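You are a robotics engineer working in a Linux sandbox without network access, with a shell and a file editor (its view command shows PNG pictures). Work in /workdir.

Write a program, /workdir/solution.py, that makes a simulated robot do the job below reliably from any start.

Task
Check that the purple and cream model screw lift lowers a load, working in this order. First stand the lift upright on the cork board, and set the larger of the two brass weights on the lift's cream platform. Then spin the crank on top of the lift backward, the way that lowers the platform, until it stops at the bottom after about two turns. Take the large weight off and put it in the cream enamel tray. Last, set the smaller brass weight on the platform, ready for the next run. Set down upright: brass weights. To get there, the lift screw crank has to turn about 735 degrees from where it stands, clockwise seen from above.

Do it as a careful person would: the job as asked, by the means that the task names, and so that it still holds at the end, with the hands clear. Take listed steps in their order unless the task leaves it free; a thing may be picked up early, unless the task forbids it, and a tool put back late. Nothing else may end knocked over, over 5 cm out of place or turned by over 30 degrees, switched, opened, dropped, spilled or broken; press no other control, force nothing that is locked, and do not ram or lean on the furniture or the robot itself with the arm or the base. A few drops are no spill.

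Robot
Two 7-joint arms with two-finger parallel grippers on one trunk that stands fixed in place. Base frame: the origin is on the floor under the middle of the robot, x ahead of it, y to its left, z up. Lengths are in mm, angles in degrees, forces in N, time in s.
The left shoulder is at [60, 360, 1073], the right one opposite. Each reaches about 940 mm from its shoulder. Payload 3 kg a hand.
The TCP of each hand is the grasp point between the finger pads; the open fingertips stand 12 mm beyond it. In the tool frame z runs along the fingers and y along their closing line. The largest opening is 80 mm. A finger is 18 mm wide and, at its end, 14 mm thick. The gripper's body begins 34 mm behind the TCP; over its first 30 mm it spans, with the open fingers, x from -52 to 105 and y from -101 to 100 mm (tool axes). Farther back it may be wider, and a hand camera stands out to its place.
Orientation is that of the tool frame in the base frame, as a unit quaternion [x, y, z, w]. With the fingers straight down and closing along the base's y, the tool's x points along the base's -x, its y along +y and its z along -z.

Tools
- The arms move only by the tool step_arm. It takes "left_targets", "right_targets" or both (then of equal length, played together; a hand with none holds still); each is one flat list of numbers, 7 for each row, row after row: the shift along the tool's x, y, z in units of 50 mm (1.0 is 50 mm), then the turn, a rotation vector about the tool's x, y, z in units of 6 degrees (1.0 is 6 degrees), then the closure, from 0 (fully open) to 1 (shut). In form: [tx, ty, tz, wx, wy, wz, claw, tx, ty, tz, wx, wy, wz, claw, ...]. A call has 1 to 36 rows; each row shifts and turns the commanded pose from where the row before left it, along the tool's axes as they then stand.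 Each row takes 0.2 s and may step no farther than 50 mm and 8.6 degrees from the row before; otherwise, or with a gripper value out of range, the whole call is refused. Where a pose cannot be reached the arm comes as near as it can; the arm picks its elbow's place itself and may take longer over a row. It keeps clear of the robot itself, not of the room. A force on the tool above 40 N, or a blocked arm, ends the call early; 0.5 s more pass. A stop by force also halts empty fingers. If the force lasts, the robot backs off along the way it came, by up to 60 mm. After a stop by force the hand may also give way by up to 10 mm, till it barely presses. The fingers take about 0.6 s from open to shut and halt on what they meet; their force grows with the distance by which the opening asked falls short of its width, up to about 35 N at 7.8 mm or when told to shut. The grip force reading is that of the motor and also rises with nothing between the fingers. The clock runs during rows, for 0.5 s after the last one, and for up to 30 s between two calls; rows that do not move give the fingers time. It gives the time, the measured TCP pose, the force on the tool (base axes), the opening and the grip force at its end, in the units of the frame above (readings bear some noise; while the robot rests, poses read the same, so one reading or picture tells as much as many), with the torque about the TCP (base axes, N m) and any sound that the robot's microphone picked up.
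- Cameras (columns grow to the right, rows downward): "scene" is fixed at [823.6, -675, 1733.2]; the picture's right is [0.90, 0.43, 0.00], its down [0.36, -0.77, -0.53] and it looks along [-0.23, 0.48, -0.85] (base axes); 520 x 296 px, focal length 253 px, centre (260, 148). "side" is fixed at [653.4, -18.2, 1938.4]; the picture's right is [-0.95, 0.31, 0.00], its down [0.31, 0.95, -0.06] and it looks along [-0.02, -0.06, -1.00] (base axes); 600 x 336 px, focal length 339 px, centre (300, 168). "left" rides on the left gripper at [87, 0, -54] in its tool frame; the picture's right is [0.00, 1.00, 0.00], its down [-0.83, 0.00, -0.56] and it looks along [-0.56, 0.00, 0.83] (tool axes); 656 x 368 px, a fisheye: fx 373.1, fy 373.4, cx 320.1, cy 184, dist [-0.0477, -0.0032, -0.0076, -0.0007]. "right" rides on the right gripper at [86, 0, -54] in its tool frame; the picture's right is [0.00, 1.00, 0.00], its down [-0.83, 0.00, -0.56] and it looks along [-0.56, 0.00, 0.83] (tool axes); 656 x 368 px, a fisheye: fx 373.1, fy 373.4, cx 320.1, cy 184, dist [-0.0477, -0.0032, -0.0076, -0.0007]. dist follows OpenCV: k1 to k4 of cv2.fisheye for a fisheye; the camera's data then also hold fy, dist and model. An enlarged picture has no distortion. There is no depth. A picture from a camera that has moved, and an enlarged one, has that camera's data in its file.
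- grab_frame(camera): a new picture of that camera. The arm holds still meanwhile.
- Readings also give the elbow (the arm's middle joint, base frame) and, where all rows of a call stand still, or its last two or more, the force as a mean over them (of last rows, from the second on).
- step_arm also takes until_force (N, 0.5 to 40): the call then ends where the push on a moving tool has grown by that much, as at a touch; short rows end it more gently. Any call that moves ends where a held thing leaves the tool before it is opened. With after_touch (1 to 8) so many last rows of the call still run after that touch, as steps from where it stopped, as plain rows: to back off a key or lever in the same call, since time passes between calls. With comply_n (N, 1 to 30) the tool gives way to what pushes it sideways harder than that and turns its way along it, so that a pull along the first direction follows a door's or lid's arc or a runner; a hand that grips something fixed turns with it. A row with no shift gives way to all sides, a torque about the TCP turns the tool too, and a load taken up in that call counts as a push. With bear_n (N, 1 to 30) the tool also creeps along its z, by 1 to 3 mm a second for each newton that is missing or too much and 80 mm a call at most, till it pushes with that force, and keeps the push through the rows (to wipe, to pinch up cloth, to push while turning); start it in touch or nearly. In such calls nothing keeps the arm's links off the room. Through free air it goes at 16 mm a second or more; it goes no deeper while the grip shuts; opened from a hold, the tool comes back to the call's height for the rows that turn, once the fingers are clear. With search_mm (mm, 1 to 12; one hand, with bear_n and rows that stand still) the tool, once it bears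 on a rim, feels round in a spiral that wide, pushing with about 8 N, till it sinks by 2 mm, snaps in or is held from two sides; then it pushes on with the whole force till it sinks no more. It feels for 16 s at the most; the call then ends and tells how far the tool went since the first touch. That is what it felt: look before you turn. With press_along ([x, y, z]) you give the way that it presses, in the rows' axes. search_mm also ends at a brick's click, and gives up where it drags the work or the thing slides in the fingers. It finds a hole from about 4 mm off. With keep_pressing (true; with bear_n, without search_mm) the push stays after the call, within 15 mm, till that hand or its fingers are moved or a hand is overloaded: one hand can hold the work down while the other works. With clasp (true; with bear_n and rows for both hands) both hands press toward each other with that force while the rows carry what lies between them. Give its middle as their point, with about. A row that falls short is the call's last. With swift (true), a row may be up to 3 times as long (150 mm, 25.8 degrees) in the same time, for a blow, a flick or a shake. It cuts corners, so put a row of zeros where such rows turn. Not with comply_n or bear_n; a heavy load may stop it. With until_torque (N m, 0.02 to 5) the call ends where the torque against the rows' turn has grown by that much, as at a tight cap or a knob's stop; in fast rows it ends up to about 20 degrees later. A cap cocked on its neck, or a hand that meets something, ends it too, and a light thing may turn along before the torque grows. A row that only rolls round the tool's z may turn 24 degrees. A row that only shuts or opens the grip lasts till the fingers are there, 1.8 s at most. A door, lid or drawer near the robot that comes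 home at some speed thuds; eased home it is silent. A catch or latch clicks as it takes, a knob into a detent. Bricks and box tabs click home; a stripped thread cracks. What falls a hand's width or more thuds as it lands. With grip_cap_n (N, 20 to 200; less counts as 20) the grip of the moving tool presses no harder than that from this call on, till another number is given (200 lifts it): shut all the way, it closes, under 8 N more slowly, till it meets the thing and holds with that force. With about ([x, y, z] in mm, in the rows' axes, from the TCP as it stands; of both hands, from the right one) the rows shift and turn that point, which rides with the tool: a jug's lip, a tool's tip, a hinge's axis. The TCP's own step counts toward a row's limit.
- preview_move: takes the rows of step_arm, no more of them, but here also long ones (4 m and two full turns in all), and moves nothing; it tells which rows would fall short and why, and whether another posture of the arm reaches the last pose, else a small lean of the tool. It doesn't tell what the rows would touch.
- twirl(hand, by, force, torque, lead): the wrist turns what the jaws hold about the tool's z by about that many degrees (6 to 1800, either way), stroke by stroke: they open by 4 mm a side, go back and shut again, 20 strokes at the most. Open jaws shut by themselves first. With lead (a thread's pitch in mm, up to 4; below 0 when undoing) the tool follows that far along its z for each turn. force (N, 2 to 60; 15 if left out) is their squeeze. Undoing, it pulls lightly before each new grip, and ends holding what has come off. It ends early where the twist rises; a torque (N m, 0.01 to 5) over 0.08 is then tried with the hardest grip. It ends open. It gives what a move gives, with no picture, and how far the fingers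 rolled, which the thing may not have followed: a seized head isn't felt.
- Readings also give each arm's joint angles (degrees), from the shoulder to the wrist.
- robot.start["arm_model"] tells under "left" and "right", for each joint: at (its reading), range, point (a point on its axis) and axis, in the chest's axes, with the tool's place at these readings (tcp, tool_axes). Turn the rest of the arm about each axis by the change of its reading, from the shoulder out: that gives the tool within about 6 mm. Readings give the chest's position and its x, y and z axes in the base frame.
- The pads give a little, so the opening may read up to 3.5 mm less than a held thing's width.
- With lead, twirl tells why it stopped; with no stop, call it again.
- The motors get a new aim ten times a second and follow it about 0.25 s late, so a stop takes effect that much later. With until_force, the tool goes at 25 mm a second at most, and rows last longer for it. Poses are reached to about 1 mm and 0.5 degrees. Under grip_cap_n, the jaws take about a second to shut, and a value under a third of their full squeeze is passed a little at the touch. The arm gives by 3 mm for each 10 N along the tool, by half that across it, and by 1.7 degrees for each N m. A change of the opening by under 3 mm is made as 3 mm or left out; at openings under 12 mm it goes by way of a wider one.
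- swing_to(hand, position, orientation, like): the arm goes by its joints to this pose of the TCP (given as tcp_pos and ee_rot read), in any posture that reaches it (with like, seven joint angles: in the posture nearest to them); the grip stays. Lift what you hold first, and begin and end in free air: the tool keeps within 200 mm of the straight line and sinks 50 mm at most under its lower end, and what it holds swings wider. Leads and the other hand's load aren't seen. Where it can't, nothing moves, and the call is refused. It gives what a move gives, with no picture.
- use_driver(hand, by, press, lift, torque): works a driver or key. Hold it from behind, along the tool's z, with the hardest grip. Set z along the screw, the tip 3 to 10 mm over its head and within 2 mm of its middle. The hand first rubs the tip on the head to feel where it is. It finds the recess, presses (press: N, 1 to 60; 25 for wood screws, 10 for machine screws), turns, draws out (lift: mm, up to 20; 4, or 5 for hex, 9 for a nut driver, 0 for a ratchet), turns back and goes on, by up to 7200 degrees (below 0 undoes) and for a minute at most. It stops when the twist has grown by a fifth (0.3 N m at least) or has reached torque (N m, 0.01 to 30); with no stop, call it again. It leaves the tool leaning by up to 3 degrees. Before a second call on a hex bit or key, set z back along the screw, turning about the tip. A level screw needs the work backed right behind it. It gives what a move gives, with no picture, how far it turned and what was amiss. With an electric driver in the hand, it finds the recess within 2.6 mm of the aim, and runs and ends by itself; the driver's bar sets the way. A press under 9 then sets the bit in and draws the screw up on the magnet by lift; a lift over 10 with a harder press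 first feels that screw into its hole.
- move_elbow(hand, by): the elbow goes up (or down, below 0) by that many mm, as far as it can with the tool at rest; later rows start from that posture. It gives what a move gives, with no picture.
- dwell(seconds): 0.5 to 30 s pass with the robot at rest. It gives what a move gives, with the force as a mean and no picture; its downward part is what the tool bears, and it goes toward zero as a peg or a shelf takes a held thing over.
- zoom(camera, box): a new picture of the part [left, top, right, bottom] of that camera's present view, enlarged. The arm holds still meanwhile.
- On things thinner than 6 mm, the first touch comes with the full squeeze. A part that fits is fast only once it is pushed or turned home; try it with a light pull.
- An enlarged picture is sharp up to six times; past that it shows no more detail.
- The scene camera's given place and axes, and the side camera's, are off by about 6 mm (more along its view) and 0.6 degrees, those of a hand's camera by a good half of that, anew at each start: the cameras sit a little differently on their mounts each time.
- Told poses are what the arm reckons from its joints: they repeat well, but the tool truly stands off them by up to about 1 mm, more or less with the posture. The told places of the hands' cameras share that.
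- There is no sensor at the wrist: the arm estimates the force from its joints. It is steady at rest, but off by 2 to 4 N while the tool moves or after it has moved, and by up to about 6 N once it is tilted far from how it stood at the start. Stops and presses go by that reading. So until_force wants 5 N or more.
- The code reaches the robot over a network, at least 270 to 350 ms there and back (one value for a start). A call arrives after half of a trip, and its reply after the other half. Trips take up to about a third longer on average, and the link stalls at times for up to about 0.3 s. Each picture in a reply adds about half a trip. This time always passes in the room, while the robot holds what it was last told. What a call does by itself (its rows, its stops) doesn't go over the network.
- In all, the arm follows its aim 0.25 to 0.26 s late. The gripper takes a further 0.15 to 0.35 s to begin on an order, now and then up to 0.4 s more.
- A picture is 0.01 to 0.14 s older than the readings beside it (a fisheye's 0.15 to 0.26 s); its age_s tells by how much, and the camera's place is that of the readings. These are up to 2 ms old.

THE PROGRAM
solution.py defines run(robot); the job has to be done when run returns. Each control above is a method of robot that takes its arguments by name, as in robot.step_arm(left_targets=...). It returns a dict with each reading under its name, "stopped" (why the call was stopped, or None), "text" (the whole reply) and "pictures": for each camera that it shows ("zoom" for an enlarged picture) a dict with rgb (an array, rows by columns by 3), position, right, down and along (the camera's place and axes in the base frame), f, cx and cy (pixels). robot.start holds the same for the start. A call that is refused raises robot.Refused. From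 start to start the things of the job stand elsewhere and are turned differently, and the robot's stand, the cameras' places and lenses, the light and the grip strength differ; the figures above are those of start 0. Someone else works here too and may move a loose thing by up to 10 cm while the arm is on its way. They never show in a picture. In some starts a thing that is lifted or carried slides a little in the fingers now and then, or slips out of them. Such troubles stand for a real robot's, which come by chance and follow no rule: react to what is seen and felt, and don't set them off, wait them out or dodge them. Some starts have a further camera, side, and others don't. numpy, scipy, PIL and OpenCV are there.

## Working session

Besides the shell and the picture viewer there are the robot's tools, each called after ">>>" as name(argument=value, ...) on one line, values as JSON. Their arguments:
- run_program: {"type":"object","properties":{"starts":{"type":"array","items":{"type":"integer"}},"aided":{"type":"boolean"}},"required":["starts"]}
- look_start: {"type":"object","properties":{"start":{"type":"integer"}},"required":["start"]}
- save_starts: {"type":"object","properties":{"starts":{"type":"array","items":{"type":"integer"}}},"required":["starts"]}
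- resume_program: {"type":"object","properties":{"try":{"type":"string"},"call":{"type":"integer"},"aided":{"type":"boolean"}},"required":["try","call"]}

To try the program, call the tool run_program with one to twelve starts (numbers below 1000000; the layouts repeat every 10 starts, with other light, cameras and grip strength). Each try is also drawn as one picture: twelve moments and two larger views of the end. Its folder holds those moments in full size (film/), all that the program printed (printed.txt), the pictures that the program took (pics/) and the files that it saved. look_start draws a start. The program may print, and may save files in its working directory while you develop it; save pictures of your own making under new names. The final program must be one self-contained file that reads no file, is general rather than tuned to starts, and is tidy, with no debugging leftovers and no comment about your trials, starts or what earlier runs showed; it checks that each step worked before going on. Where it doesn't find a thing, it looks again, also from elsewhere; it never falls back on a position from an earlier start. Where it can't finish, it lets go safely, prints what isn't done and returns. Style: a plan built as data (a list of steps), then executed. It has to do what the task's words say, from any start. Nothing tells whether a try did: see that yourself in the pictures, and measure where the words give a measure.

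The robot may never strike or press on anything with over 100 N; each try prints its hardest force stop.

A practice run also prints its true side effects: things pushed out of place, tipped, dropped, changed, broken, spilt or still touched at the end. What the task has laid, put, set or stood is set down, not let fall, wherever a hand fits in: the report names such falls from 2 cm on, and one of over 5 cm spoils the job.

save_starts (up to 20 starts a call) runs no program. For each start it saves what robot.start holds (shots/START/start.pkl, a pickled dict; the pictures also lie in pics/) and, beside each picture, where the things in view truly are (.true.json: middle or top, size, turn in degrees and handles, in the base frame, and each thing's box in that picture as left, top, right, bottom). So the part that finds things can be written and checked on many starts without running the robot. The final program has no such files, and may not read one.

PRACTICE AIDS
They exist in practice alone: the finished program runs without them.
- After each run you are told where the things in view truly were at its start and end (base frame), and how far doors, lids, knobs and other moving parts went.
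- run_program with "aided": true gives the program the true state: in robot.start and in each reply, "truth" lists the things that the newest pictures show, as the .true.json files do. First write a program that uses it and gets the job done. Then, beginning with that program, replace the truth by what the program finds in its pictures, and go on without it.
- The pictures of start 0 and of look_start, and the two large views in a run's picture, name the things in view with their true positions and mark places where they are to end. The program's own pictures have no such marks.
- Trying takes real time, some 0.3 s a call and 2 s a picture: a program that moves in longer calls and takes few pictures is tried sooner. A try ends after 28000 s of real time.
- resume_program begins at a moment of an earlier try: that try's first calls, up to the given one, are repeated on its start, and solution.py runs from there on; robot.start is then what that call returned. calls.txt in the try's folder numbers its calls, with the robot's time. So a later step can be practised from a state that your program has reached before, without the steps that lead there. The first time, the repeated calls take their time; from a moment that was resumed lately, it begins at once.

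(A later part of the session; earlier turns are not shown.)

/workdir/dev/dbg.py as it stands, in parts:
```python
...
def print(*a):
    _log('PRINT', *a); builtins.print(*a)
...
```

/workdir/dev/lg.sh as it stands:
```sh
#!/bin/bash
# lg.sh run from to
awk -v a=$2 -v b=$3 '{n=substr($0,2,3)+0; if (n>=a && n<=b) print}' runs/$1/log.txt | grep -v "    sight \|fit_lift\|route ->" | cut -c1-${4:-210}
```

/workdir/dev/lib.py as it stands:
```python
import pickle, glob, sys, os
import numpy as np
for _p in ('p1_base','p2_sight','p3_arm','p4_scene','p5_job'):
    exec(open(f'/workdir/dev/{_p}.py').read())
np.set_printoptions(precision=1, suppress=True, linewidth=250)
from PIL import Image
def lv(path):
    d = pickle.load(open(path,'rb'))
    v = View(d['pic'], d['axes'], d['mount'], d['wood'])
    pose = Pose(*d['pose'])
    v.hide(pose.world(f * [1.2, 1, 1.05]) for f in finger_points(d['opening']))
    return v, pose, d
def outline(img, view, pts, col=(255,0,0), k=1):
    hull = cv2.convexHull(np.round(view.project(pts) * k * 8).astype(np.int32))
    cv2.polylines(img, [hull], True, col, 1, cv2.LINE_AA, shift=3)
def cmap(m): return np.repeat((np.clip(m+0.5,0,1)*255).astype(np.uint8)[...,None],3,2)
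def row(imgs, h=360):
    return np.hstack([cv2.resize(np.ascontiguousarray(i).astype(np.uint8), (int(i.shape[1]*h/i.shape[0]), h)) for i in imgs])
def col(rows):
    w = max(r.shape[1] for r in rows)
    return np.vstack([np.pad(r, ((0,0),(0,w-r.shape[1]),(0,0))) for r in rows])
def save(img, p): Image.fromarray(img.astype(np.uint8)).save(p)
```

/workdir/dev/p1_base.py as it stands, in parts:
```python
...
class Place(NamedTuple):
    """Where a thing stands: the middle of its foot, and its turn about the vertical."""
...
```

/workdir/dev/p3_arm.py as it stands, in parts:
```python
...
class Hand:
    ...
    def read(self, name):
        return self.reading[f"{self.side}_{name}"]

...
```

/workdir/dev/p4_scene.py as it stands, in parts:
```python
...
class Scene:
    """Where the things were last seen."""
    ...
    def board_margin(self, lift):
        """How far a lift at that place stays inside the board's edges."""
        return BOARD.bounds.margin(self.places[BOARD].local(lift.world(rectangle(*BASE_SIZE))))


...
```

>>> run_program(starts=[130,131,132,133,134,135,136,137,138,139], aided=true)

```text
start 130: the program ran to its end; ended at 493 s after 236 calls; force stops 0; side effects: none; picture: runs/011_start130/film.png
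truly, at the start (base frame, mm): model screw lift middle [710.0, 232.0, 831.0], turned -76.0 degrees; cork work board top [672.0, -121.0, 768.0], turned 75.0 degrees; large brass weight middle [619.0, -361.0, 780.0], turned 64.0 degrees; lift deck top [699.0, 229.0, 798.0], turned -76.0 degrees; lift screw crank middle [753.0, 229.0, 878.0], turned to 734.8 degrees (shut 0.0, open 2160.0); enamel parts tray top [808.0, -458.0, 763.0], turned -84.0 degrees; small brass weight middle [716.0, 86.0, 778.0], turned -66.0 degrees; lift platform middle [723.0, 235.0, 797.0], slid to 16.3 (shut 0.0, open 49.0); cork work board middle [672.0, -121.0, 764.0], turned 76.0 degrees; electric motor shaft middle [934.0, 293.0, 792.0], turned to 0.0 degrees (shut 0.0, open 360.0); medium perforated strip middle [865.0, 450.0, 761.0], turned -86.0 degrees; electric motor reversing lever middle [942.0, 221.0, 799.0], turned to 0.0 degrees (shut 0.0, open 28.0)
truly, at the end (base frame, mm): model screw lift middle [671.0, -108.0, 839.0], turned -33.0 degrees; cork work board top [672.0, -121.0, 768.0], turned 75.0 degrees; large brass weight middle [811.0, -461.0, 784.0], turned 66.0 degrees; lift deck top [665.0, -118.0, 789.0], turned -33.0 degrees; lift screw crank middle [702.0, -85.0, 886.0], turned to -0.0 degrees (shut 0.0, open 2160.0); enamel parts tray top [808.0, -458.0, 763.0], turned -84.0 degrees; small brass weight middle [662.0, -122.0, 807.0], turned -19.0 degrees
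truly, parts that move: lift screw crank turns from 0 (shut) to 2160 (open) degrees: 734.8 at the start, -0 to 734.8 on the way, -0 at the end; lift platform slides from 0 (shut) to 49 (open) mm: 16.3 at the start, -0 to 16.3 on the way, -0 at the end; electric motor shaft turns from 0 (shut) to 360 (open) degrees: 0 at the start, 0 to 0 on the way, 0 at the end; electric motor reversing lever turns from 0 (shut) to 28 (open) degrees: 0 at the start, 0 to 0 on the way, 0 at the end; outer terminal nut turns from 0 (shut) to 360 (open) degrees: -0 at the start, -0 to -0 on the way, -0 at the end; outer terminal nut neck slides from 0 (shut) to 1 (open) mm: 0 at the start, 0 to 0 on the way, 0 at the end; inner terminal nut turns from 0 (shut) to 360 (open) degrees: 0 at the start, 0 to 0 on the way, 0 at the end; inner terminal nut neck slides from 0 (shut) to 1 (open) mm: 0 at the start, 0 to 0 on the way, 0 at the end
Setback in 'set the large weight on the platform': the large weight is no longer where it was
All steps are done.

start 131: the program ran to its end; ended at 466 s after 234 calls; force stops 0; side effects: none; picture: runs/011_start131/film.png
truly, at the start (base frame, mm): model screw lift middle [661.0, 183.0, 831.0], turned 31.0 degrees; cork work board top [796.0, -77.0, 768.0], turned 3.0 degrees; large brass weight middle [602.0, -414.0, 780.0], turned 102.0 degrees; lift deck top [667.0, 173.0, 798.0], turned 31.0 degrees; lift screw crank middle [651.0, 224.0, 878.0], turned to 734.8 degrees (shut 0.0, open 2160.0); enamel parts tray top [863.0, -316.0, 763.0], turned -77.0 degrees; small brass weight middle [717.0, -253.0, 778.0], turned 30.0 degrees; lift platform middle [654.0, 194.0, 797.0], slid to 16.3 (shut 0.0, open 49.0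); medium perforated strip middle [815.0, 400.0, 761.0], turned -86.0 degrees; electric motor shaft middle [884.0, 243.0, 792.0], turned to 0.0 degrees (shut 0.0, open 360.0); cork work board middle [796.0, -77.0, 764.0], turned 4.0 degrees; electric motor reversing lever middle [892.0, 171.0, 799.0], turned to 0.0 degrees (shut 0.0, open 28.0); electric motor middle [897.0, 215.0, 792.0], turned -90.0 degrees
truly, at the end (base frame, mm): model screw lift middle [782.0, -70.0, 839.0], turned -18.0 degrees; cork work board top [796.0, -77.0, 768.0], turned 3.0 degrees; large brass weight middle [863.0, -316.0, 784.0], turned 113.0 degrees; lift deck top [778.0, -80.0, 789.0], turned -18.0 degrees; lift screw crank middle [806.0, -39.0, 886.0], turned to -0.0 degrees (shut 0.0, open 2160.0); enamel parts tray top [863.0, -316.0, 763.0], turned -77.0 degrees; small brass weight middle [777.0, -84.0, 807.0], turned 95.0 degrees
truly, parts that move: lift screw crank turns from 0 (shut) to 2160 (open) degrees: 734.8 at the start, -0 to 735.3 on the way, -0 at the end; lift platform slides from 0 (shut) to 49 (open) mm: 16.3 at the start, -0 to 16.3 on the way, -0 at the end; electric motor shaft turns from 0 (shut) to 360 (open) degrees: 0 at the start, 0 to 0 on the way, 0 at the end; electric motor reversing lever turns from 0 (shut) to 28 (open) degrees: 0 at the start, 0 to 0 on the way, 0 at the end; outer terminal nut turns from 0 (shut) to 360 (open) degrees: -0 at the start, -0 to -0 on the way, -0 at the end; outer terminal nut neck slides from 0 (shut) to 1 (open) mm: 0 at the start, 0 to 0 on the way, 0 at the end; inner terminal nut turns from 0 (shut) to 360 (open) degrees: 0 at the start, 0 to 0 on the way, 0 at the end; inner terminal nut neck slides from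 0 (shut) to 1 (open) mm: 0 at the start, 0 to 0 on the way, 0 at the end
Setback in 'stand the lift on the cork board': the left hand did not arrive (stopped in row 5 (left hand): the held thing left the tool; the commanded pose is now the measured one)
All steps are done.

start 132: the program ran to its end; ended at 475 s after 235 calls; force stops 0; side effects: none; picture: runs/011_start132/film.png
truly, at the start (base frame, mm): model screw lift middle [660.0, 90.0, 831.0], turned -87.0 degrees; cork work board top [850.0, -100.0, 768.0], turned -91.0 degrees; large brass weight middle [791.0, -277.0, 780.0], turned -164.0 degrees; lift deck top [649.0, 89.0, 798.0], turned -87.0 degrees; lift screw crank middle [701.0, 79.0, 878.0], turned to 734.8 degrees (shut 0.0, open 2160.0); enamel parts tray top [717.0, -442.0, 763.0], turned -3.0 degrees; small brass weight middle [720.0, -83.0, 778.0], turned -60.0 degrees; lift platform middle [673.0, 91.0, 797.0], slid to 16.3 (shut 0.0, open 49.0); enamel parts tray middle [717.0, -442.0, 772.0], turned -1.0 degrees; electric motor reversing lever middle [942.0, 171.0, 799.0], turned to 0.0 degrees (shut 0.0, open 28.0); medium perforated strip middle [865.0, 400.0, 761.0], turned -86.0 degrees; electric motor middle [947.0, 215.0, 792.0], turned -90.0 degrees
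truly, at the end (base frame, mm): model screw lift middle [852.0, -115.0, 839.0], turned -32.0 degrees; cork work board top [850.0, -100.0, 768.0], turned -91.0 degrees; large brass weight middle [718.0, -440.0, 784.0], turned -128.0 degrees; lift deck top [846.0, -125.0, 789.0], turned -32.0 degrees; lift screw crank middle [883.0, -91.0, 886.0], turned to -0.0 degrees (shut 0.0, open 2160.0); enamel parts tray top [717.0, -442.0, 763.0], turned -3.0 degrees; small brass weight middle [845.0, -130.0, 807.0], turned -4.0 degrees; enamel parts tray middle [717.0, -442.0, 772.0], turned -1.0 degrees
truly, parts that move: lift screw crank turns from 0 (shut) to 2160 (open) degrees: 734.8 at the start, -0 to 734.8 on the way, -0 at the end; lift platform slides from 0 (shut) to 49 (open) mm: 16.3 at the start, -0 to 16.3 on the way, -0 at the end; electric motor reversing lever turns from 0 (shut) to 28 (open) degrees: 0 at the start, 0 to 0 on the way, 0 at the end; electric motor shaft turns from 0 (shut) to 360 (open) degrees: 0 at the start, 0 to 0 on the way, 0 at the end; outer terminal nut neck slides from 0 (shut) to 1 (open) mm: 0 at the start, 0 to 0 on the way, 0 at the end; outer terminal nut turns from 0 (shut) to 360 (open) degrees: -0 at the start, -0 to -0 on the way, -0 at the end; inner terminal nut neck slides from 0 (shut) to 1 (open) mm: 0 at the start, 0 to 0 on the way, 0 at the end; nickel motor reversing lever turns from 0 (shut) to 24 (open) degrees: -0 at the start, -0 to -0 on the way, -0 at the end
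Setback in 'stand the lift on the cork board': the lift is no longer where it was
All steps are done.

start 133: the program ran to its end; ended at 443 s after 211 calls; force stops 0; side effects: none; picture: runs/011_start133/film.png
truly, at the start (base frame, mm): model screw lift middle [676.0, 264.0, 831.0], turned 125.0 degrees; cork work board top [689.0, -26.0, 768.0], turned -175.0 degrees; large brass weight middle [638.0, -477.0, 780.0], turned -139.0 degrees; lift deck top [685.0, 270.0, 798.0], turned 125.0 degrees; lift screw crank middle [635.0, 251.0, 878.0], turned to 734.8 degrees (shut 0.0, open 2160.0); enamel parts tray top [766.0, -295.0, 763.0], turned -140.0 degrees; small brass weight middle [497.0, -158.0, 778.0], turned -141.0 degrees; lift platform middle [665.0, 256.0, 797.0], slid to 16.3 (shut 0.0, open 49.0); medium perforated strip middle [765.0, 450.0, 761.0], turned -86.0 degrees; electric motor shaft middle [834.0, 293.0, 792.0], turned to 0.0 degrees (shut 0.0, open 360.0); electric motor reversing lever middle [842.0, 221.0, 799.0], turned to 0.0 degrees (shut 0.0, open 28.0); electric motor middle [846.0, 265.0, 792.0], turned -90.0 degrees; cork work board middle [689.0, -26.0, 764.0], turned -174.0 degrees
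truly, at the end (base frame, mm): model screw lift middle [684.0, -19.0, 839.0], turned -15.0 degrees; cork work board top [689.0, -26.0, 768.0], turned -175.0 degrees; large brass weight middle [768.0, -295.0, 784.0], turned -159.0 degrees; lift deck top [681.0, -30.0, 789.0], turned -15.0 degrees; lift screw crank middle [707.0, 13.0, 886.0], turned to -0.0 degrees (shut 0.0, open 2160.0); enamel parts tray top [766.0, -295.0, 763.0], turned -139.0 degrees; small brass weight middle [681.0, -33.0, 807.0], turned -90.0 degrees; enamel parts tray middle [766.0, -295.0, 772.0], turned -137.0 degrees; medium perforated strip middle [765.0, 450.0, 761.0], turned -86.0 degrees
truly, parts that move: lift screw crank turns from 0 (shut) to 2160 (open) degrees: 734.8 at the start, -0 to 734.8 on the way, -0 at the end; lift platform slides from 0 (shut) to 49 (open) mm: 16.3 at the start, -0 to 16.3 on the way, -0 at the end; electric motor shaft turns from 0 (shut) to 360 (open) degrees: 0 at the start, 0 to 0 on the way, 0 at the end; electric motor reversing lever turns from 0 (shut) to 28 (open) degrees: 0 at the start, 0 to 0 on the way, 0 at the end; nickel motor reversing lever turns from 0 (shut) to 24 (open) degrees: -0 at the start, -0 to -0 on the way, -0 at the end; nickel motor brake lever turns from 0 (shut) to 20 (open) degrees: -0 at the start, -0 to -0 on the way, -0 at the end; outer terminal nut turns from 0 (shut) to 360 (open) degrees: -0 at the start, -0 to -0 on the way, -0 at the end; outer terminal nut neck slides from 0 (shut) to 1 (open) mm: 0 at the start, 0 to 0 on the way, 0 at the end
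All steps are done.

start 134: the program ran to its end; ended at 486 s after 232 calls; force stops 0; side effects: none; picture: runs/011_start134/film.png
truly, at the start (base frame, mm): model screw lift middle [762.0, 252.0, 831.0], turned -19.0 degrees; cork work board top [808.0, 2.0, 768.0], turned -85.0 degrees; large brass weight middle [554.0, -161.0, 780.0], turned 54.0 degrees; lift deck top [758.0, 241.0, 798.0], turned -19.0 degrees; lift screw crank middle [788.0, 286.0, 878.0], turned to 734.8 degrees (shut 0.0, open 2160.0); enamel parts tray top [630.0, -424.0, 763.0], turned 126.0 degrees; small brass weight middle [614.0, 37.0, 778.0], turned 155.0 degrees; lift platform middle [766.0, 264.0, 797.0], slid to 16.3 (shut 0.0, open 49.0)
truly, at the end (base frame, mm): model screw lift middle [801.0, -2.0, 839.0], turned -93.0 degrees; cork work board top [808.0, 2.0, 768.0], turned -85.0 degrees; large brass weight middle [630.0, -426.0, 784.0], turned 48.0 degrees; lift deck top [790.0, -2.0, 789.0], turned -93.0 degrees; lift screw crank middle [838.0, -18.0, 886.0], turned to -0.0 degrees (shut 0.0, open 2160.0); enamel parts tray top [630.0, -424.0, 763.0], turned 126.0 degrees; small brass weight middle [786.0, 0.0, 807.0], turned 117.0 degrees; enamel parts tray middle [630.0, -424.0, 772.0], turned 128.0 degrees
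truly, parts that move: lift screw crank turns from 0 (shut) to 2160 (open) degrees: 734.8 at the start, 0 to 734.8 on the way, -0 at the end; lift platform slides from 0 (shut) to 49 (open) mm: 16.3 at the start, 0 to 16.3 on the way, -0 at the end; electric motor reversing lever turns from 0 (shut) to 28 (open) degrees: 0 at the start, 0 to 0 on the way, 0 at the end; electric motor shaft turns from 0 (shut) to 360 (open) degrees: 0 at the start, 0 to 0 on the way, 0 at the end; nickel motor reversing lever turns from 0 (shut) to 24 (open) degrees: -0 at the start, -0 to -0 on the way, -0 at the end; nickel motor brake lever turns from 0 (shut) to 20 (open) degrees: -0 at the start, -0 to -0 on the way, -0 at the end; outer terminal nut turns from 0 (shut) to 360 (open) degrees: -0 at the start, -0 to -0 on the way, -0 at the end; outer terminal nut neck slides from 0 (shut) to 1 (open) mm: 0 at the start, 0 to 0 on the way, 0 at the end
Setback in 'stand the lift on the cork board': the lift is no longer where it was
All steps are done.

start 135: the program ran to its end; ended at 468 s after 217 calls; force stops 0; side effects: none; picture: runs/011_start135/film.png
truly, at the start (base frame, mm): model screw lift middle [678.0, 186.0, 831.0], turned -145.0 degrees; cork work board top [799.0, -39.0, 768.0], turned -174.0 degrees; large brass weight middle [613.0, -132.0, 780.0], turned 143.0 degrees; lift deck top [672.0, 195.0, 798.0], turned -145.0 degrees; lift screw crank middle [690.0, 145.0, 878.0], turned to 734.8 degrees (shut 0.0, open 2160.0); enamel parts tray top [657.0, -418.0, 763.0], turned 113.0 degrees; small brass weight middle [556.0, -33.0, 778.0], turned -83.0 degrees; lift platform middle [685.0, 175.0, 797.0], slid to 16.3 (shut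 0.0, open 49.0); cork work board middle [799.0, -39.0, 764.0], turned -173.0 degrees; enamel parts tray middle [657.0, -418.0, 772.0], turned 115.0 degrees; electric motor reversing lever middle [842.0, 271.0, 799.0], turned to 0.0 degrees (shut 0.0, open 28.0); electric motor middle [847.0, 315.0, 792.0], turned -90.0 degrees; tachometer spindle middle [871.0, -348.0, 770.0], turned to -0.0 degrees (shut 0.0, open 360.0); nickel motor reversing lever middle [949.0, 320.0, 856.0], turned to -0.0 degrees (shut 0.0, open 24.0); medium perforated strip middle [765.0, 500.0, 761.0], turned -86.0 degrees; hand tachometer middle [855.0, -426.0, 772.0], turned 78.0 degrees
truly, at the end (base frame, mm): model screw lift middle [777.0, -33.0, 839.0], turned -15.0 degrees; cork work board top [799.0, -39.0, 768.0], turned -174.0 degrees; large brass weight middle [657.0, -418.0, 784.0], turned 118.0 degrees; lift deck top [775.0, -44.0, 789.0], turned -15.0 degrees; lift screw crank middle [801.0, -1.0, 886.0], turned to 0.0 degrees (shut 0.0, open 2160.0); enamel parts tray top [657.0, -418.0, 763.0], turned 113.0 degrees; small brass weight middle [773.0, -46.0, 807.0], turned -61.0 degrees; enamel parts tray middle [657.0, -418.0, 772.0], turned 115.0 degrees
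truly, parts that move: lift screw crank turns from 0 (shut) to 2160 (open) degrees: 734.8 at the start, -0 to 735 on the way, 0 at the end; lift platform slides from 0 (shut) to 49 (open) mm: 16.3 at the start, -0 to 16.3 on the way, -0 at the end; electric motor reversing lever turns from 0 (shut) to 28 (open) degrees: 0 at the start, 0 to 0 on the way, 0 at the end; tachometer spindle turns from 0 (shut) to 360 (open) degrees: -0 at the start, -0 to -0 on the way, -0 at the end; nickel motor reversing lever turns from 0 (shut) to 24 (open) degrees: -0 at the start, -0 to -0 on the way, -0 at the end; electric motor shaft turns from 0 (shut) to 360 (open) degrees: 0 at the start, 0 to 0 on the way, 0 at the end; smooth black clockwork motor drive shaft turns from 0 (shut) to 360 (open) degrees: 0 at the start, 0 to 0 on the way, 0 at the end; outer terminal nut turns from 0 (shut) to 360 (open) degrees: -0 at the start, -0 to -0 on the way, -0 at the end
All steps are done.

start 136: the program ran to its end; ended at 457 s after 215 calls; force stops 0; side effects: none; picture: runs/011_start136/film.png
truly, at the start (base frame, mm): model screw lift middle [574.0, 268.0, 831.0], turned -59.0 degrees; cork work board top [760.0, -13.0, 768.0], turned -84.0 degrees; large brass weight middle [612.0, -297.0, 780.0], turned 75.0 degrees; lift deck top [565.0, 262.0, 798.0], turned -59.0 degrees; lift screw crank middle [616.0, 277.0, 878.0], turned to 734.8 degrees (shut 0.0, open 2160.0); enamel parts tray top [636.0, -398.0, 763.0], turned -173.0 degrees; small brass weight middle [604.0, -129.0, 778.0], turned 64.0 degrees; lift platform middle [585.0, 275.0, 797.0], slid to 16.3 (shut 0.0, open 49.0); enamel parts tray middle [636.0, -398.0, 772.0],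 turned -171.0 degrees; cork work board middle [760.0, -13.0, 764.0], turned -83.0 degrees; tachometer spindle middle [871.0, -398.0, 770.0], turned to -0.0 degrees (shut 0.0, open 360.0)
truly, at the end (base frame, mm): model screw lift middle [770.0, -16.0, 839.0], turned -94.0 degrees; cork work board top [760.0, -13.0, 768.0], turned -84.0 degrees; large brass weight middle [634.0, -399.0, 784.0], turned -152.0 degrees; lift deck top [759.0, -16.0, 789.0], turned -94.0 degrees; lift screw crank middle [806.0, -33.0, 886.0], turned to -0.0 degrees (shut 0.0, open 2160.0); enamel parts tray top [636.0, -398.0, 763.0], turned -173.0 degrees; small brass weight middle [757.0, -17.0, 807.0], turned 35.0 degrees; enamel parts tray middle [636.0, -398.0, 772.0], turned -171.0 degrees; medium perforated strip middle [765.0, 450.0, 761.0], turned -86.0 degrees
truly, parts that move: lift screw crank turns from 0 (shut) to 2160 (open) degrees: 734.8 at the start, -0 to 735.9 on the way, -0 at the end; lift platform slides from 0 (shut) to 49 (open) mm: 16.3 at the start, -0 to 16.4 on the way, -0 at the end; tachometer spindle turns from 0 (shut) to 360 (open) degrees: -0 at the start, -0 to -0 on the way, -0 at the end; electric motor reversing lever turns from 0 (shut) to 28 (open) degrees: 0 at the start, 0 to 0 on the way, 0 at the end; electric motor shaft turns from 0 (shut) to 360 (open) degrees: 0 at the start, 0 to 0 on the way, 0 at the end; outer terminal nut turns from 0 (shut) to 360 (open) degrees: -0 at the start, -0 to -0 on the way, -0 at the end; outer terminal nut neck slides from 0 (shut) to 1 (open) mm: 0 at the start, 0 to 0 on the way, 0 at the end; smooth black clockwork motor drive shaft turns from 0 (shut) to 360 (open) degrees: 0 at the start, 0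 to 0 on the way, 0 at the end
All steps are done.

start 137: the program ran to its end; ended at 484 s after 227 calls; force stops 0; side effects: none; picture: runs/011_start137/film.png
truly, at the start (base frame, mm): model screw lift middle [653.0, 229.0, 831.0], turned -65.0 degrees; cork work board top [736.0, -59.0, 768.0], turned 86.0 degrees; large brass weight middle [777.0, -244.0, 780.0], turned -37.0 degrees; lift deck top [643.0, 224.0, 798.0], turned -65.0 degrees; lift screw crank middle [695.0, 234.0, 878.0], turned to 734.8 degrees (shut 0.0, open 2160.0); enamel parts tray top [667.0, -409.0, 763.0], turned -50.0 degrees; small brass weight middle [560.0, -42.0, 778.0], turned -88.0 degrees; lift platform middle [665.0, 234.0, 797.0], slid to 16.3 (shut 0.0, open 49.0); cork work board middle [736.0, -59.0, 764.0], turned 87.0 degrees; electric motor shaft middle [884.0, 293.0, 792.0], turned to 0.0 degrees (shut 0.0, open 360.0); electric motor reversing lever middle [892.0, 221.0, 799.0], turned to 0.0 degrees (shut 0.0, open 28.0); electric motor middle [897.0, 265.0, 792.0], turned -90.0 degrees; medium perforated strip middle [815.0, 450.0, 761.0], turned -86.0 degrees; enamel parts tray middle [667.0, -409.0, 772.0], turned -48.0 degrees; nickel motor reversing lever middle [999.0, 270.0, 856.0], turned to -0.0 degrees (shut 0.0, open 24.0)
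truly, at the end (base frame, mm): model screw lift middle [729.0, -82.0, 839.0], turned -12.0 degrees; cork work board top [736.0, -59.0, 768.0], turned 86.0 degrees; large brass weight middle [667.0, -409.0, 784.0], turned -27.0 degrees; lift deck top [727.0, -93.0, 789.0], turned -12.0 degrees; lift screw crank middle [750.0, -49.0, 886.0], turned to 0.0 degrees (shut 0.0, open 2160.0); enamel parts tray top [667.0, -409.0, 763.0], turned -50.0 degrees; small brass weight middle [726.0, -96.0, 807.0], turned -41.0 degrees; enamel parts tray middle [667.0, -409.0, 772.0], turned -48.0 degrees
truly, parts that move: lift screw crank turns from 0 (shut) to 2160 (open) degrees: 734.8 at the start, 0 to 734.8 on the way, 0 at the end; lift platform slides from 0 (shut) to 49 (open) mm: 16.3 at the start, -0 to 16.3 on the way, -0 at the end; electric motor shaft turns from 0 (shut) to 360 (open) degrees: 0 at the start, 0 to 0 on the way, 0 at the end; electric motor reversing lever turns from 0 (shut) to 28 (open) degrees: 0 at the start, 0 to 0 on the way, 0 at the end; nickel motor reversing lever turns from 0 (shut) to 24 (open) degrees: -0 at the start, -0 to -0 on the way, -0 at the end; outer terminal nut turns from 0 (shut) to 360 (open) degrees: -0 at the start, -0 to -0 on the way, -0 at the end; outer terminal nut neck slides from 0 (shut) to 1 (open) mm: 0 at the start, 0 to 0 on the way, 0 at the end; inner terminal nut turns from 0 (shut) to 360 (open) degrees: 0 at the start, 0 to 0 on the way, 0 at the end
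Setback in 'set the large weight on the platform': the large weight is no longer where it was
All steps are done.

start 138: the program ran to its end; ended at 519 s after 245 calls; force stops 0; side effects: none; picture: runs/011_start138/film.png
truly, at the start (base frame, mm): model screw lift middle [669.0, 314.0, 831.0], turned -79.0 degrees; cork work board top [796.0, -114.0, 768.0], turned 100.0 degrees; large brass weight middle [710.0, -418.0, 780.0], turned 97.0 degrees; lift deck top [658.0, 312.0, 798.0], turned -79.0 degrees; lift screw crank middle [711.0, 308.0, 878.0], turned to 734.8 degrees (shut 0.0, open 2160.0); enamel parts tray top [851.0, -323.0, 763.0], turned -174.0 degrees; small brass weight middle [674.0, -282.0, 778.0], turned -68.0 degrees; lift platform middle [682.0, 316.0, 797.0], slid to 16.3 (shut 0.0, open 49.0); cork work board middle [796.0, -114.0, 764.0], turned 101.0 degrees; medium perforated strip middle [815.0, 400.0, 761.0], turned -86.0 degrees; electric motor shaft middle [884.0, 243.0, 792.0], turned to 0.0 degrees (shut 0.0, open 360.0); enamel parts tray middle [851.0, -323.0, 772.0], turned -172.0 degrees; electric motor middle [897.0, 215.0, 792.0], turned -90.0 degrees; electric motor reversing lever middle [892.0, 171.0, 799.0], turned to 0.0 degrees (shut 0.0, open 28.0)
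truly, at the end (base frame, mm): model screw lift middle [787.0, -83.0, 839.0], turned -74.0 degrees; cork work board top [796.0, -114.0, 768.0], turned 100.0 degrees; large brass weight middle [851.0, -324.0, 784.0], turned 41.0 degrees; lift deck top [777.0, -86.0, 789.0], turned -74.0 degrees; lift screw crank middle [826.0, -86.0, 886.0], turned to -0.0 degrees (shut 0.0, open 2160.0); enamel parts tray top [851.0, -323.0, 763.0], turned -174.0 degrees; small brass weight middle [774.0, -85.0, 807.0], turned -59.0 degrees
truly, parts that move: lift screw crank turns from 0 (shut) to 2160 (open) degrees: 734.8 at the start, -0 to 735.1 on the way, -0 at the end; lift platform slides from 0 (shut) to 49 (open) mm: 16.3 at the start, 0 to 16.3 on the way, -0 at the end; electric motor shaft turns from 0 (shut) to 360 (open) degrees: 0 at the start, 0 to 0 on the way, 0 at the end; electric motor reversing lever turns from 0 (shut) to 28 (open) degrees: 0 at the start, 0 to 0 on the way, 0 at the end; nickel motor reversing lever turns from 0 (shut) to 24 (open) degrees: -0 at the start, -0 to -0 on the way, -0 at the end; nickel motor brake lever turns from 0 (shut) to 20 (open) degrees: -0 at the start, -0 to -0 on the way, -0 at the end; outer terminal nut turns from 0 (shut) to 360 (open) degrees: -0 at the start, -0 to -0 on the way, -0 at the end; smooth black clockwork motor drive shaft turns from 0 (shut) to 360 (open) degrees: 0 at the start, 0 to 0 on the way, 0 at the end
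Setback in 'stand the lift on the cork board': the lift is no longer where it was
Setback in 'put the large weight in the tray': the large weight has slid in the fingers
All steps are done.

start 139: the program ran to its end; ended at 481 s after 230 calls; force stops 0; side effects: none; picture: runs/011_start139/film.png
truly, at the start (base frame, mm): model screw lift middle [644.0, 172.0, 831.0], turned 28.0 degrees; cork work board top [847.0, -45.0, 768.0], turned 11.0 degrees; large brass weight middle [608.0, -285.0, 780.0], turned -22.0 degrees; lift deck top [649.0, 162.0, 798.0], turned 28.0 degrees; lift screw crank middle [637.0, 214.0, 878.0], turned to 734.8 degrees (shut 0.0, open 2160.0); enamel parts tray top [728.0, -329.0, 763.0], turned 70.0 degrees; small brass weight middle [637.0, 17.0, 778.0], turned -72.0 degrees; lift platform middle [638.0, 183.0, 797.0], slid to 16.3 (shut 0.0, open 49.0); enamel parts tray middle [728.0, -329.0, 772.0], turned 72.0 degrees; electric motor shaft middle [934.0, 343.0, 792.0], turned to 0.0 degrees (shut 0.0, open 360.0); electric motor reversing lever middle [942.0, 271.0, 799.0], turned to 0.0 degrees (shut 0.0, open 28.0); medium perforated strip middle [865.0, 500.0, 761.0], turned -86.0 degrees; electric motor middle [947.0, 315.0, 792.0], turned -90.0 degrees
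truly, at the end (base frame, mm): model screw lift middle [811.0, -35.0, 839.0], turned -85.0 degrees; cork work board top [847.0, -45.0, 768.0], turned 11.0 degrees; large brass weight middle [731.0, -327.0, 784.0], turned -36.0 degrees; lift deck top [800.0, -36.0, 789.0], turned -85.0 degrees; lift screw crank middle [849.0, -46.0, 886.0], turned to -0.0 degrees (shut 0.0, open 2160.0); enamel parts tray top [728.0, -329.0, 763.0], turned 70.0 degrees; small brass weight middle [797.0, -35.0, 807.0], turned -97.0 degrees; enamel parts tray middle [728.0, -329.0, 772.0], turned 72.0 degrees
truly, parts that move: lift screw crank turns from 0 (shut) to 2160 (open) degrees: 734.8 at the start, -0 to 734.8 on the way, -0 at the end; lift platform slides from 0 (shut) to 49 (open) mm: 16.3 at the start, -0 to 16.3 on the way, -0 at the end; electric motor shaft turns from 0 (shut) to 360 (open) degrees: 0 at the start, 0 to 0 on the way, 0 at the end; electric motor reversing lever turns from 0 (shut) to 28 (open) degrees: 0 at the start, 0 to 0 on the way, 0 at the end; outer terminal nut neck slides from 0 (shut) to 1 (open) mm: 0 at the start, 0 to 0 on the way, 0 at the end; outer terminal nut turns from 0 (shut) to 360 (open) degrees: -0 at the start, -0 to -0 on the way, -0 at the end; inner terminal nut turns from 0 (shut) to 360 (open) degrees: 0 at the start, 0 to 0 on the way, 0 at the end; smooth black clockwork motor drive shaft turns from 0 (shut) to 360 (open) degrees: 0 at the start, 0 to 0 on the way, 0 at the end
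Setback in 'stand the lift on the cork board': the lift is no longer where it was
All steps are done.
```

```bash
cd /workdir; for s in 130 131 132 133 134 135 136 137 138 139; do echo "== $s swings $(grep -c swing runs/011_start$s/calls.txt) short $(grep -c SHORT runs/011_start$s/log.txt)"; awk '/perform.*crank the/{f=1} /perform.*tray/{f=0} f' runs/011_start$s/log.txt | grep "find  right lift" | sed 's/.*-> //' | tr '\n' ' '; echo; done; dev/lg.sh 011_start131 15 50 200 | head -40
```

```text
== 130 swings 1 short 0
([ 676.2 -108.5  768. ] -18.9)  ([ 675.6 -108.7  767.8] -21.6)  ([ 676.4 -109.9  767.4] -24.4)  ([ 674.9 -110.3  767.8] -24.8)  ([ 671.1 -109.4  767.6] -32.7)  
== 131 swings 0 short 0
([783.6 -74.5 767.3] -9.1)  ([784.1 -70.8 767.5] -11.0)  ([785.8 -70.5 767.4] -14.8)  ([784.6 -67.4 767.6] -15.8)  ([782.4 -69.1 767.6] -18.3)  
== 132 swings 3 short 0
([ 850.2 -121.8  768.5] -22.5)  ([ 857.  -118.1  768.6] -23.4)  ([ 856.6 -116.   769.2] -25.6)  ([ 856.5 -115.8  768.3] -27.3)  ([ 852.5 -114.7  768.5] -32.7)  
== 133 swings 1 short 0
([689.6 -24.8 767.9] -2.7)  ([690.5 -20.6 767.7] -5.6)  ([690.6 -20.2 767.4] -7.7)  ([689.5 -18.5 767.8] -10.1)  ([684.7 -18.1 767.9] -15.5)  
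== 134 swings 3 short 0
([796.5 -10.6 767.7] -73.7)  ([802.2 -10.6 767.4] -78.2)  ([804.   -7.  767.9] -83.3)  ([803.3  -5.8 767.9] -86.5)  ([801.8  -1.1 768.2] -93.2)  
== 135 swings 2 short 0
([785.7 -36.8 767.7] -6.2)  ([785.5 -34.3 767.8] -8.1)  ([784.1 -33.4 767.8] -9.2)  ([780.5 -31.2 767.7] -11.9)  ([776.9 -32.  767.7] -15.1)  
== 136 swings 2 short 0
([761.6 -23.2 767.9] -74.1)  ([768.2 -22.5 768.2] -80.6)  ([769.  -20.5 768.3] -85.5)  ([768.9 -20.5 767.8] -88.0)  ([770.1 -17.4 768. ] -94.3)  
== 137 swings 1 short 0
([734.5 -83.8 768. ] -6.6)  ([733.1 -82.6 767.6] -8.8)  ([731.6 -82.7 767.4] -8.6)  ([729.5 -81.1 767.6] -10.0)  ([728.7 -82.5 768.1] -11.8)  
== 138 swings 1 short 0
([792.3 -98.9 768.5] -61.3)  ([788.1 -96.  768. ] -62.2)  ([788.8 -91.7 768.3] -64.7)  ([790.1 -86.4 768.1] -68.2)  ([788.  -81.6 768.3] -73.9)  
== 139 swings 3 short 0
([809.2 -46.7 768.1] -68.6)  ([815.1 -46.3 768.1] -71.1)  ([815.4 -42.3 768. ] -74.3)  ([813.6 -38.5 768. ] -78.9)  ([811.5 -33.8 768. ] -84.8)  
[ 15   33.2] carry  lift T16.8 left g([-34.  37. 127.] 0.0 28.0) take([613.2 197.7 887.1] 31.4 28.0) put([755.2 -34.5 895. ] -8.8 28.0) z915
[ 17   39.3]   confirm lift 0.85 [0. 0. 0.]
[ 18   42.9]    arm left 4 {'until_force': 10} stop: - [591.6, 184.1, 935.1] F [-0.1, 1.5, 1.7] o 62.9 J [ 19   9   1 133 -50  29  94] 
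[ 19   42.9]   confirm lift 0.92 [0. 0. 0.]
[ 20   46.5]    arm left 4 {'until_force': 10} stop: - [612.4, 197.6, 886.9] F [-0.2, 1.3, 0.9] o 62.9 J [ 18  17  -2 129 -56  24  98] 
[ 21   46.5]   confirm lift 0.97 [0. 0. 0.]
[ 22   49.6]    arm left 3 {} stop: - [612.9, 198.0, 887.1] F [0.8, 2.0, 0.9] o 25.5 J [ 19  17  -2 129 -56  25  99] 
[ 23   51.0]    TRUTH model screw lift [660.0, 184.0, 831.0] -> [660.0, 184.0, 853.0] 31.0 tilt 0
[ 24   51.0]   sag lift 0.91 [ 0.  0. -4.]
[ 25   53.4]    TRUTH model screw lift [660.0, 184.0, 852.0] -> [673.0, 146.0, 831.0] 33.0 tilt 0
[ 25   53.4]    TRUTH crank 732.4
[ 25   53.4]    arm left 10 {} stop: stopped in row 5 (left hand): the held thing left the tool; the commanded p [642.8, 147.8, 916.2] F [-2.4, 2.1, 2.7] o 0.0 J [ 18  19   2 122 -50  26  86] 
[ 26   54.8]    arm left 3 {} stop: - [642.8, 147.8, 916.2] F [-1.3, 1.6, 0.9] o 0.0 J [ 18  19   2 122 -50  26  86] 
[ 26   54.8] PRINT Setback in 'stand the lift on the cork board': the left hand did not arrive (stopped in row 5 (left hand): the held thing left the tool; the commanded pose is now the measured one)
[ 26   54.8] stand_clear 
[ 27   56.1]    arm left 3 {} stop: - [642.8, 147.8, 916.2] F [-1.3, 1.5, 0.8] o 0.0 J [ 18  19   2 122 -50  26  86] 
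[ 32   65.3]   crank_travel -> 731.50 
[ 32   65.3]   find  left lift -> ([672.6 147.5 759.8] 32.6) 
[ 34   68.5]   find  left cork board -> ([795.8 -74.1 760. ] 4.5) 
[ 34   68.5]   transfers -> [17.8, 18.1, 18.2] 
[ 35   68.5] carry  lift T17.8 left g([-34.  37. 127.] 180.0 -28.0) take([624.1 160.4 886.8] -147.4 -28.0) put([755.9 -33.3 895. ] -188.8 -28.0) z915
[ 37   75.8]   confirm lift 0.82 [0. 0. 0.]
[ 38   79.4]    arm left 4 {'until_force': 10} stop: - [602.7, 147.1, 935.1] F [0.0, 1.4, 1.4] o 62.9 J [ 19  13   5 127 -48  33 -84] 
[ 39   79.4]   confirm lift 0.76 [0. 0. 0.]
[ 40   83.0]    arm left 4 {'until_force': 10} stop: - [623.7, 160.6, 887.0] F [-0.4, 2.5, 0.1] o 62.9 J [ 18  20   3 124 -54  29 -80] 
[ 41   83.0]   confirm lift 0.63 [0. 0. 0.]
[ 42   85.6]    arm left 3 {} stop: - [623.6, 160.7, 887.0] F [-1.9, 2.5, 1.3] o 25.5 J [ 18  20   3 124 -54  29 -80] 
[ 43   87.0]    TRUTH model screw lift [672.0, 147.0, 831.0] -> [673.0, 147.0, 852.0] 32.0 tilt 0
[ 44   87.0]   sag lift 0.68 [0. 0. 0.]
[ 45   90.1]    TRUTH model screw lift [672.0, 147.0, 852.0] -> [728.0, 36.0, 859.0] 12.0 tilt 0
[ 46   90.1]   sag lift 0.69 [0. 0. 0.]
[ 47   93.0]    TRUTH model screw lift [728.0, 36.0, 859.0] -> [783.0, -75.0, 860.0] -9.0 tilt 0
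[ 48   93.0]   sag lift 0.67 [0. 0. 2.]
[ 50   94.5]   sag lift 0.68 [0. 0. 0.]
```

```bash
cd /workdir; cat > dev/t29.py <<'E'
exec(open('dev/lib.py').read())
import re
for d in sorted(sum([glob.glob(f'runs/{p}_*') for p in sys.argv[1:]],[])):
    cs=sorted(glob.glob(d+'/c*.pkl')); 
    L=open(d+'/log.txt').read()
    fl=re.findall(r'find  \w+ lift -> \(\[(.*?)\] (.*?)\)',L); fb=re.findall(r'find  \w+ cork board -> \(\[(.*?)\] (.*?)\)',L)
    if not fl or not fb: continue
    P=lambda m: Place(np.array(m[0].split(),float),float(m[1]))
    sc=Scene(); sc.places[BOARD]=P(fb[-1])
    ms=[sc.board_margin(P(m)) for m in fl]
    print(d[5:], 'board', np.round(sc.places[BOARD].at[:2]), ' '.join(f'{m:.0f}' for m in ms if m>-40))
E
python dev/t29.py 011 007
```

```text
007_start12 board [ 850. -104.] 13 13 13 13 7 6 5 10 10 10 10 10
007_start13 board [688. -30.] 32 32 32 33 30 30 30 21 21 21 21
007_start14 board [806.   2.] 22 22 21 21 31 36 35 37 27
007_start15 board [798. -43.] 23 24 24 24 23 23 24 16 16 15 15
007_start16 board [760. -14.] 31 29 29 29 35 34 36 20 20 20 21
007_start17 board [734. -62.] 23 23 23 22 18 19 20 20 19 20 20
007_start18 board [ 791. -112.] 22 22 22 22 20 17 15 13 14 14 13 13
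007_start20 board [ 672. -123.] 24 25 25 25 27 29 32 33 33 33 33
007_start21 board [796. -81.] 26 27 27 27 24 23 22 17 18 17 18
007_start9 board [843. -42.] 18 19 18 18 18 19 19 20 11 11 12 11
011_start130 board [ 673. -123.] 25 25 25 24 25 22 21 19 10 10 10 10
011_start131 board [794. -80.] 23 25 24 24 19 15 11 10 10 11 11
011_start132 board [ 851. -102.] 12 13 14 13 7 7 6 9 8 8 9
011_start133 board [689. -29.] 31 31 30 30 23 21 17 11 12 11 12
011_start134 board [808.   2.] 18 18 18 18 29 37 34 26 25 25 25
011_start135 board [797. -41.] 24 24 23 23 19 17 12 10 10 9 10
011_start136 board [760. -15.] 32 33 33 33 33 32 29 21 21 21 21
011_start137 board [734. -64.] 25 25 25 25 25 24 23 19 17 17 17 17
011_start138 board [ 793. -113.] 22 22 22 22 19 17 14 14 14 14 14
011_start139 board [844. -45.] 16 16 16 16 19 18 18 8 8 8 8
```

```bash
cd /workdir; cat dev/plan.py; cat dev/t16.py; cat dev/t23.py
```

```text
exec(open('/workdir/dev/t21.py').read().split("if __name__")[0])
import json,time
class Rb: pass
def layout(n):
    r=Rb(); r.start=pickle.load(open(f'/workdir/shots/{n}/start.pkl','rb')); job=Job(r); sc=job.scene; T={}
    for f in glob.glob(f'/workdir/shots/{n}/pics/*.true.json'):
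        j=json.load(open(f)); j=j if isinstance(j,list) else j['things']
        for t in j: T[t['name']+('.top' if 'top' in t else '')]=t
    sc.places={th:tp(dict(truth=T),th.name) for th in THINGS}; sc.first_places=[p.at for p in sc.places.values()]; sc.crank=735
    o=pickle.load(open('/workdir/tmp/outlines.pkl','rb')); sc.edge=o[n%10]
    return job,sc
def first(sc,thing,ways):
    for k,c in enumerate(ways):
        for t in c[:6]:
            w=route(sc,thing,t)
            if w: return k,t,w
    return None,None,None
def desc(k,t,w):
    if t is None: return 'NONE'
    return f"{k}{t.hand.side[0]} c{t.cost:.0f} t{t.take.tilt:.0f}>{t.put.tilt:.0f} y{t.take.yaw:.0f}>{t.put.yaw:.0f} s{t.hand.stretch(t.take):.0f}/{t.hand.stretch(t.put):.0f} h{w[3].at[2]-760-t.grip.at[2]:.0f} l{gap(w[0].at,w[1].at):.0f} e{gap(w[-1].at,w[-2].at):.0f} minx{min(p.carries(t.grip).at[0] for p in w):.0f}"
exec(open('/workdir/dev/plan.py').read())
def one(n):
    job,sc=layout(n); t0=time.time()
    k,t,w=first(sc,LIFT,ways_for_lift(sc,job.left,job.right)); goal=t.put.carries(t.grip)
    o=[f"{n} {desc(k,t,w)} yaw{goal.yaw:.0f} m{sc.board_margin(goal):.0f} knob{knob_grip(job.right,goal)[1]} work{work_cost(job.right,goal):.0f} {time.time()-t0:.0f}s\n   "]
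    sc.places[LIFT]=goal
    for wt,g in ((LARGE,'p'),(LARGE,'t'),(SMALL,'p')):
        if g=='t': sc.crank=0; sc.places[LARGE]=Place(sc.platform()[0].world([0,-4,0]))
        gp=sc.platform()[0].world([0,-4,0]) if g=='p' else sc.places[TRAY].at+3*UP; t0=time.time()
        o.append(desc(*first(sc,wt,ways_for_weight(sc,job.right,job.left,wt,gp)))+f" {time.time()-t0:.0f}s |"); sc.places[wt]=Place(gp)
    return ' '.join(o)
from multiprocessing import Pool
with Pool(2) as p: print(*p.map(one,range(10)),sep='\n')
exec(open('/workdir/dev/plan.py').read())
def one(seed):
    rng=np.random.default_rng(seed); n=seed%10; job,sc=layout(n); t0=time.time()
    p=sc.places[LIFT]
    for _ in range(100):
        q=Place(p.at+vec(*rng.uniform(-70,70,2),0),rng.uniform(-180,180))
        if sc.distances(q.world(BASE_SOLID.points(10)),LIFT).min()>8: break
    sc.places[LIFT]=q; o=[f"{seed} {q.at[:2].round()} y{q.yaw:.0f}:"]
    for _ in range(4):
        k,t,w=first(sc,LIFT,ways_for_lift(sc,job.left,job.right)); o.append(desc(k,t,w))
        if t is None: break
        goal=sc.places[LIFT]=t.put.carries(t.grip)
        if k==0: o.append(f"m{sc.board_margin(goal):.0f} work{work_cost(job.right,goal):.0f}"); break
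        o.append(f"at{goal.at[:2]} y{goal.yaw:.0f} |")
    return ' '.join(o)
from multiprocessing import Pool
with Pool(2) as p: r=p.map(one,range(60))
print(*[x for x in r if '|' in x or 'NONE' in x or float(x.split(' c')[1].split()[0])>33],sep='\n')
```

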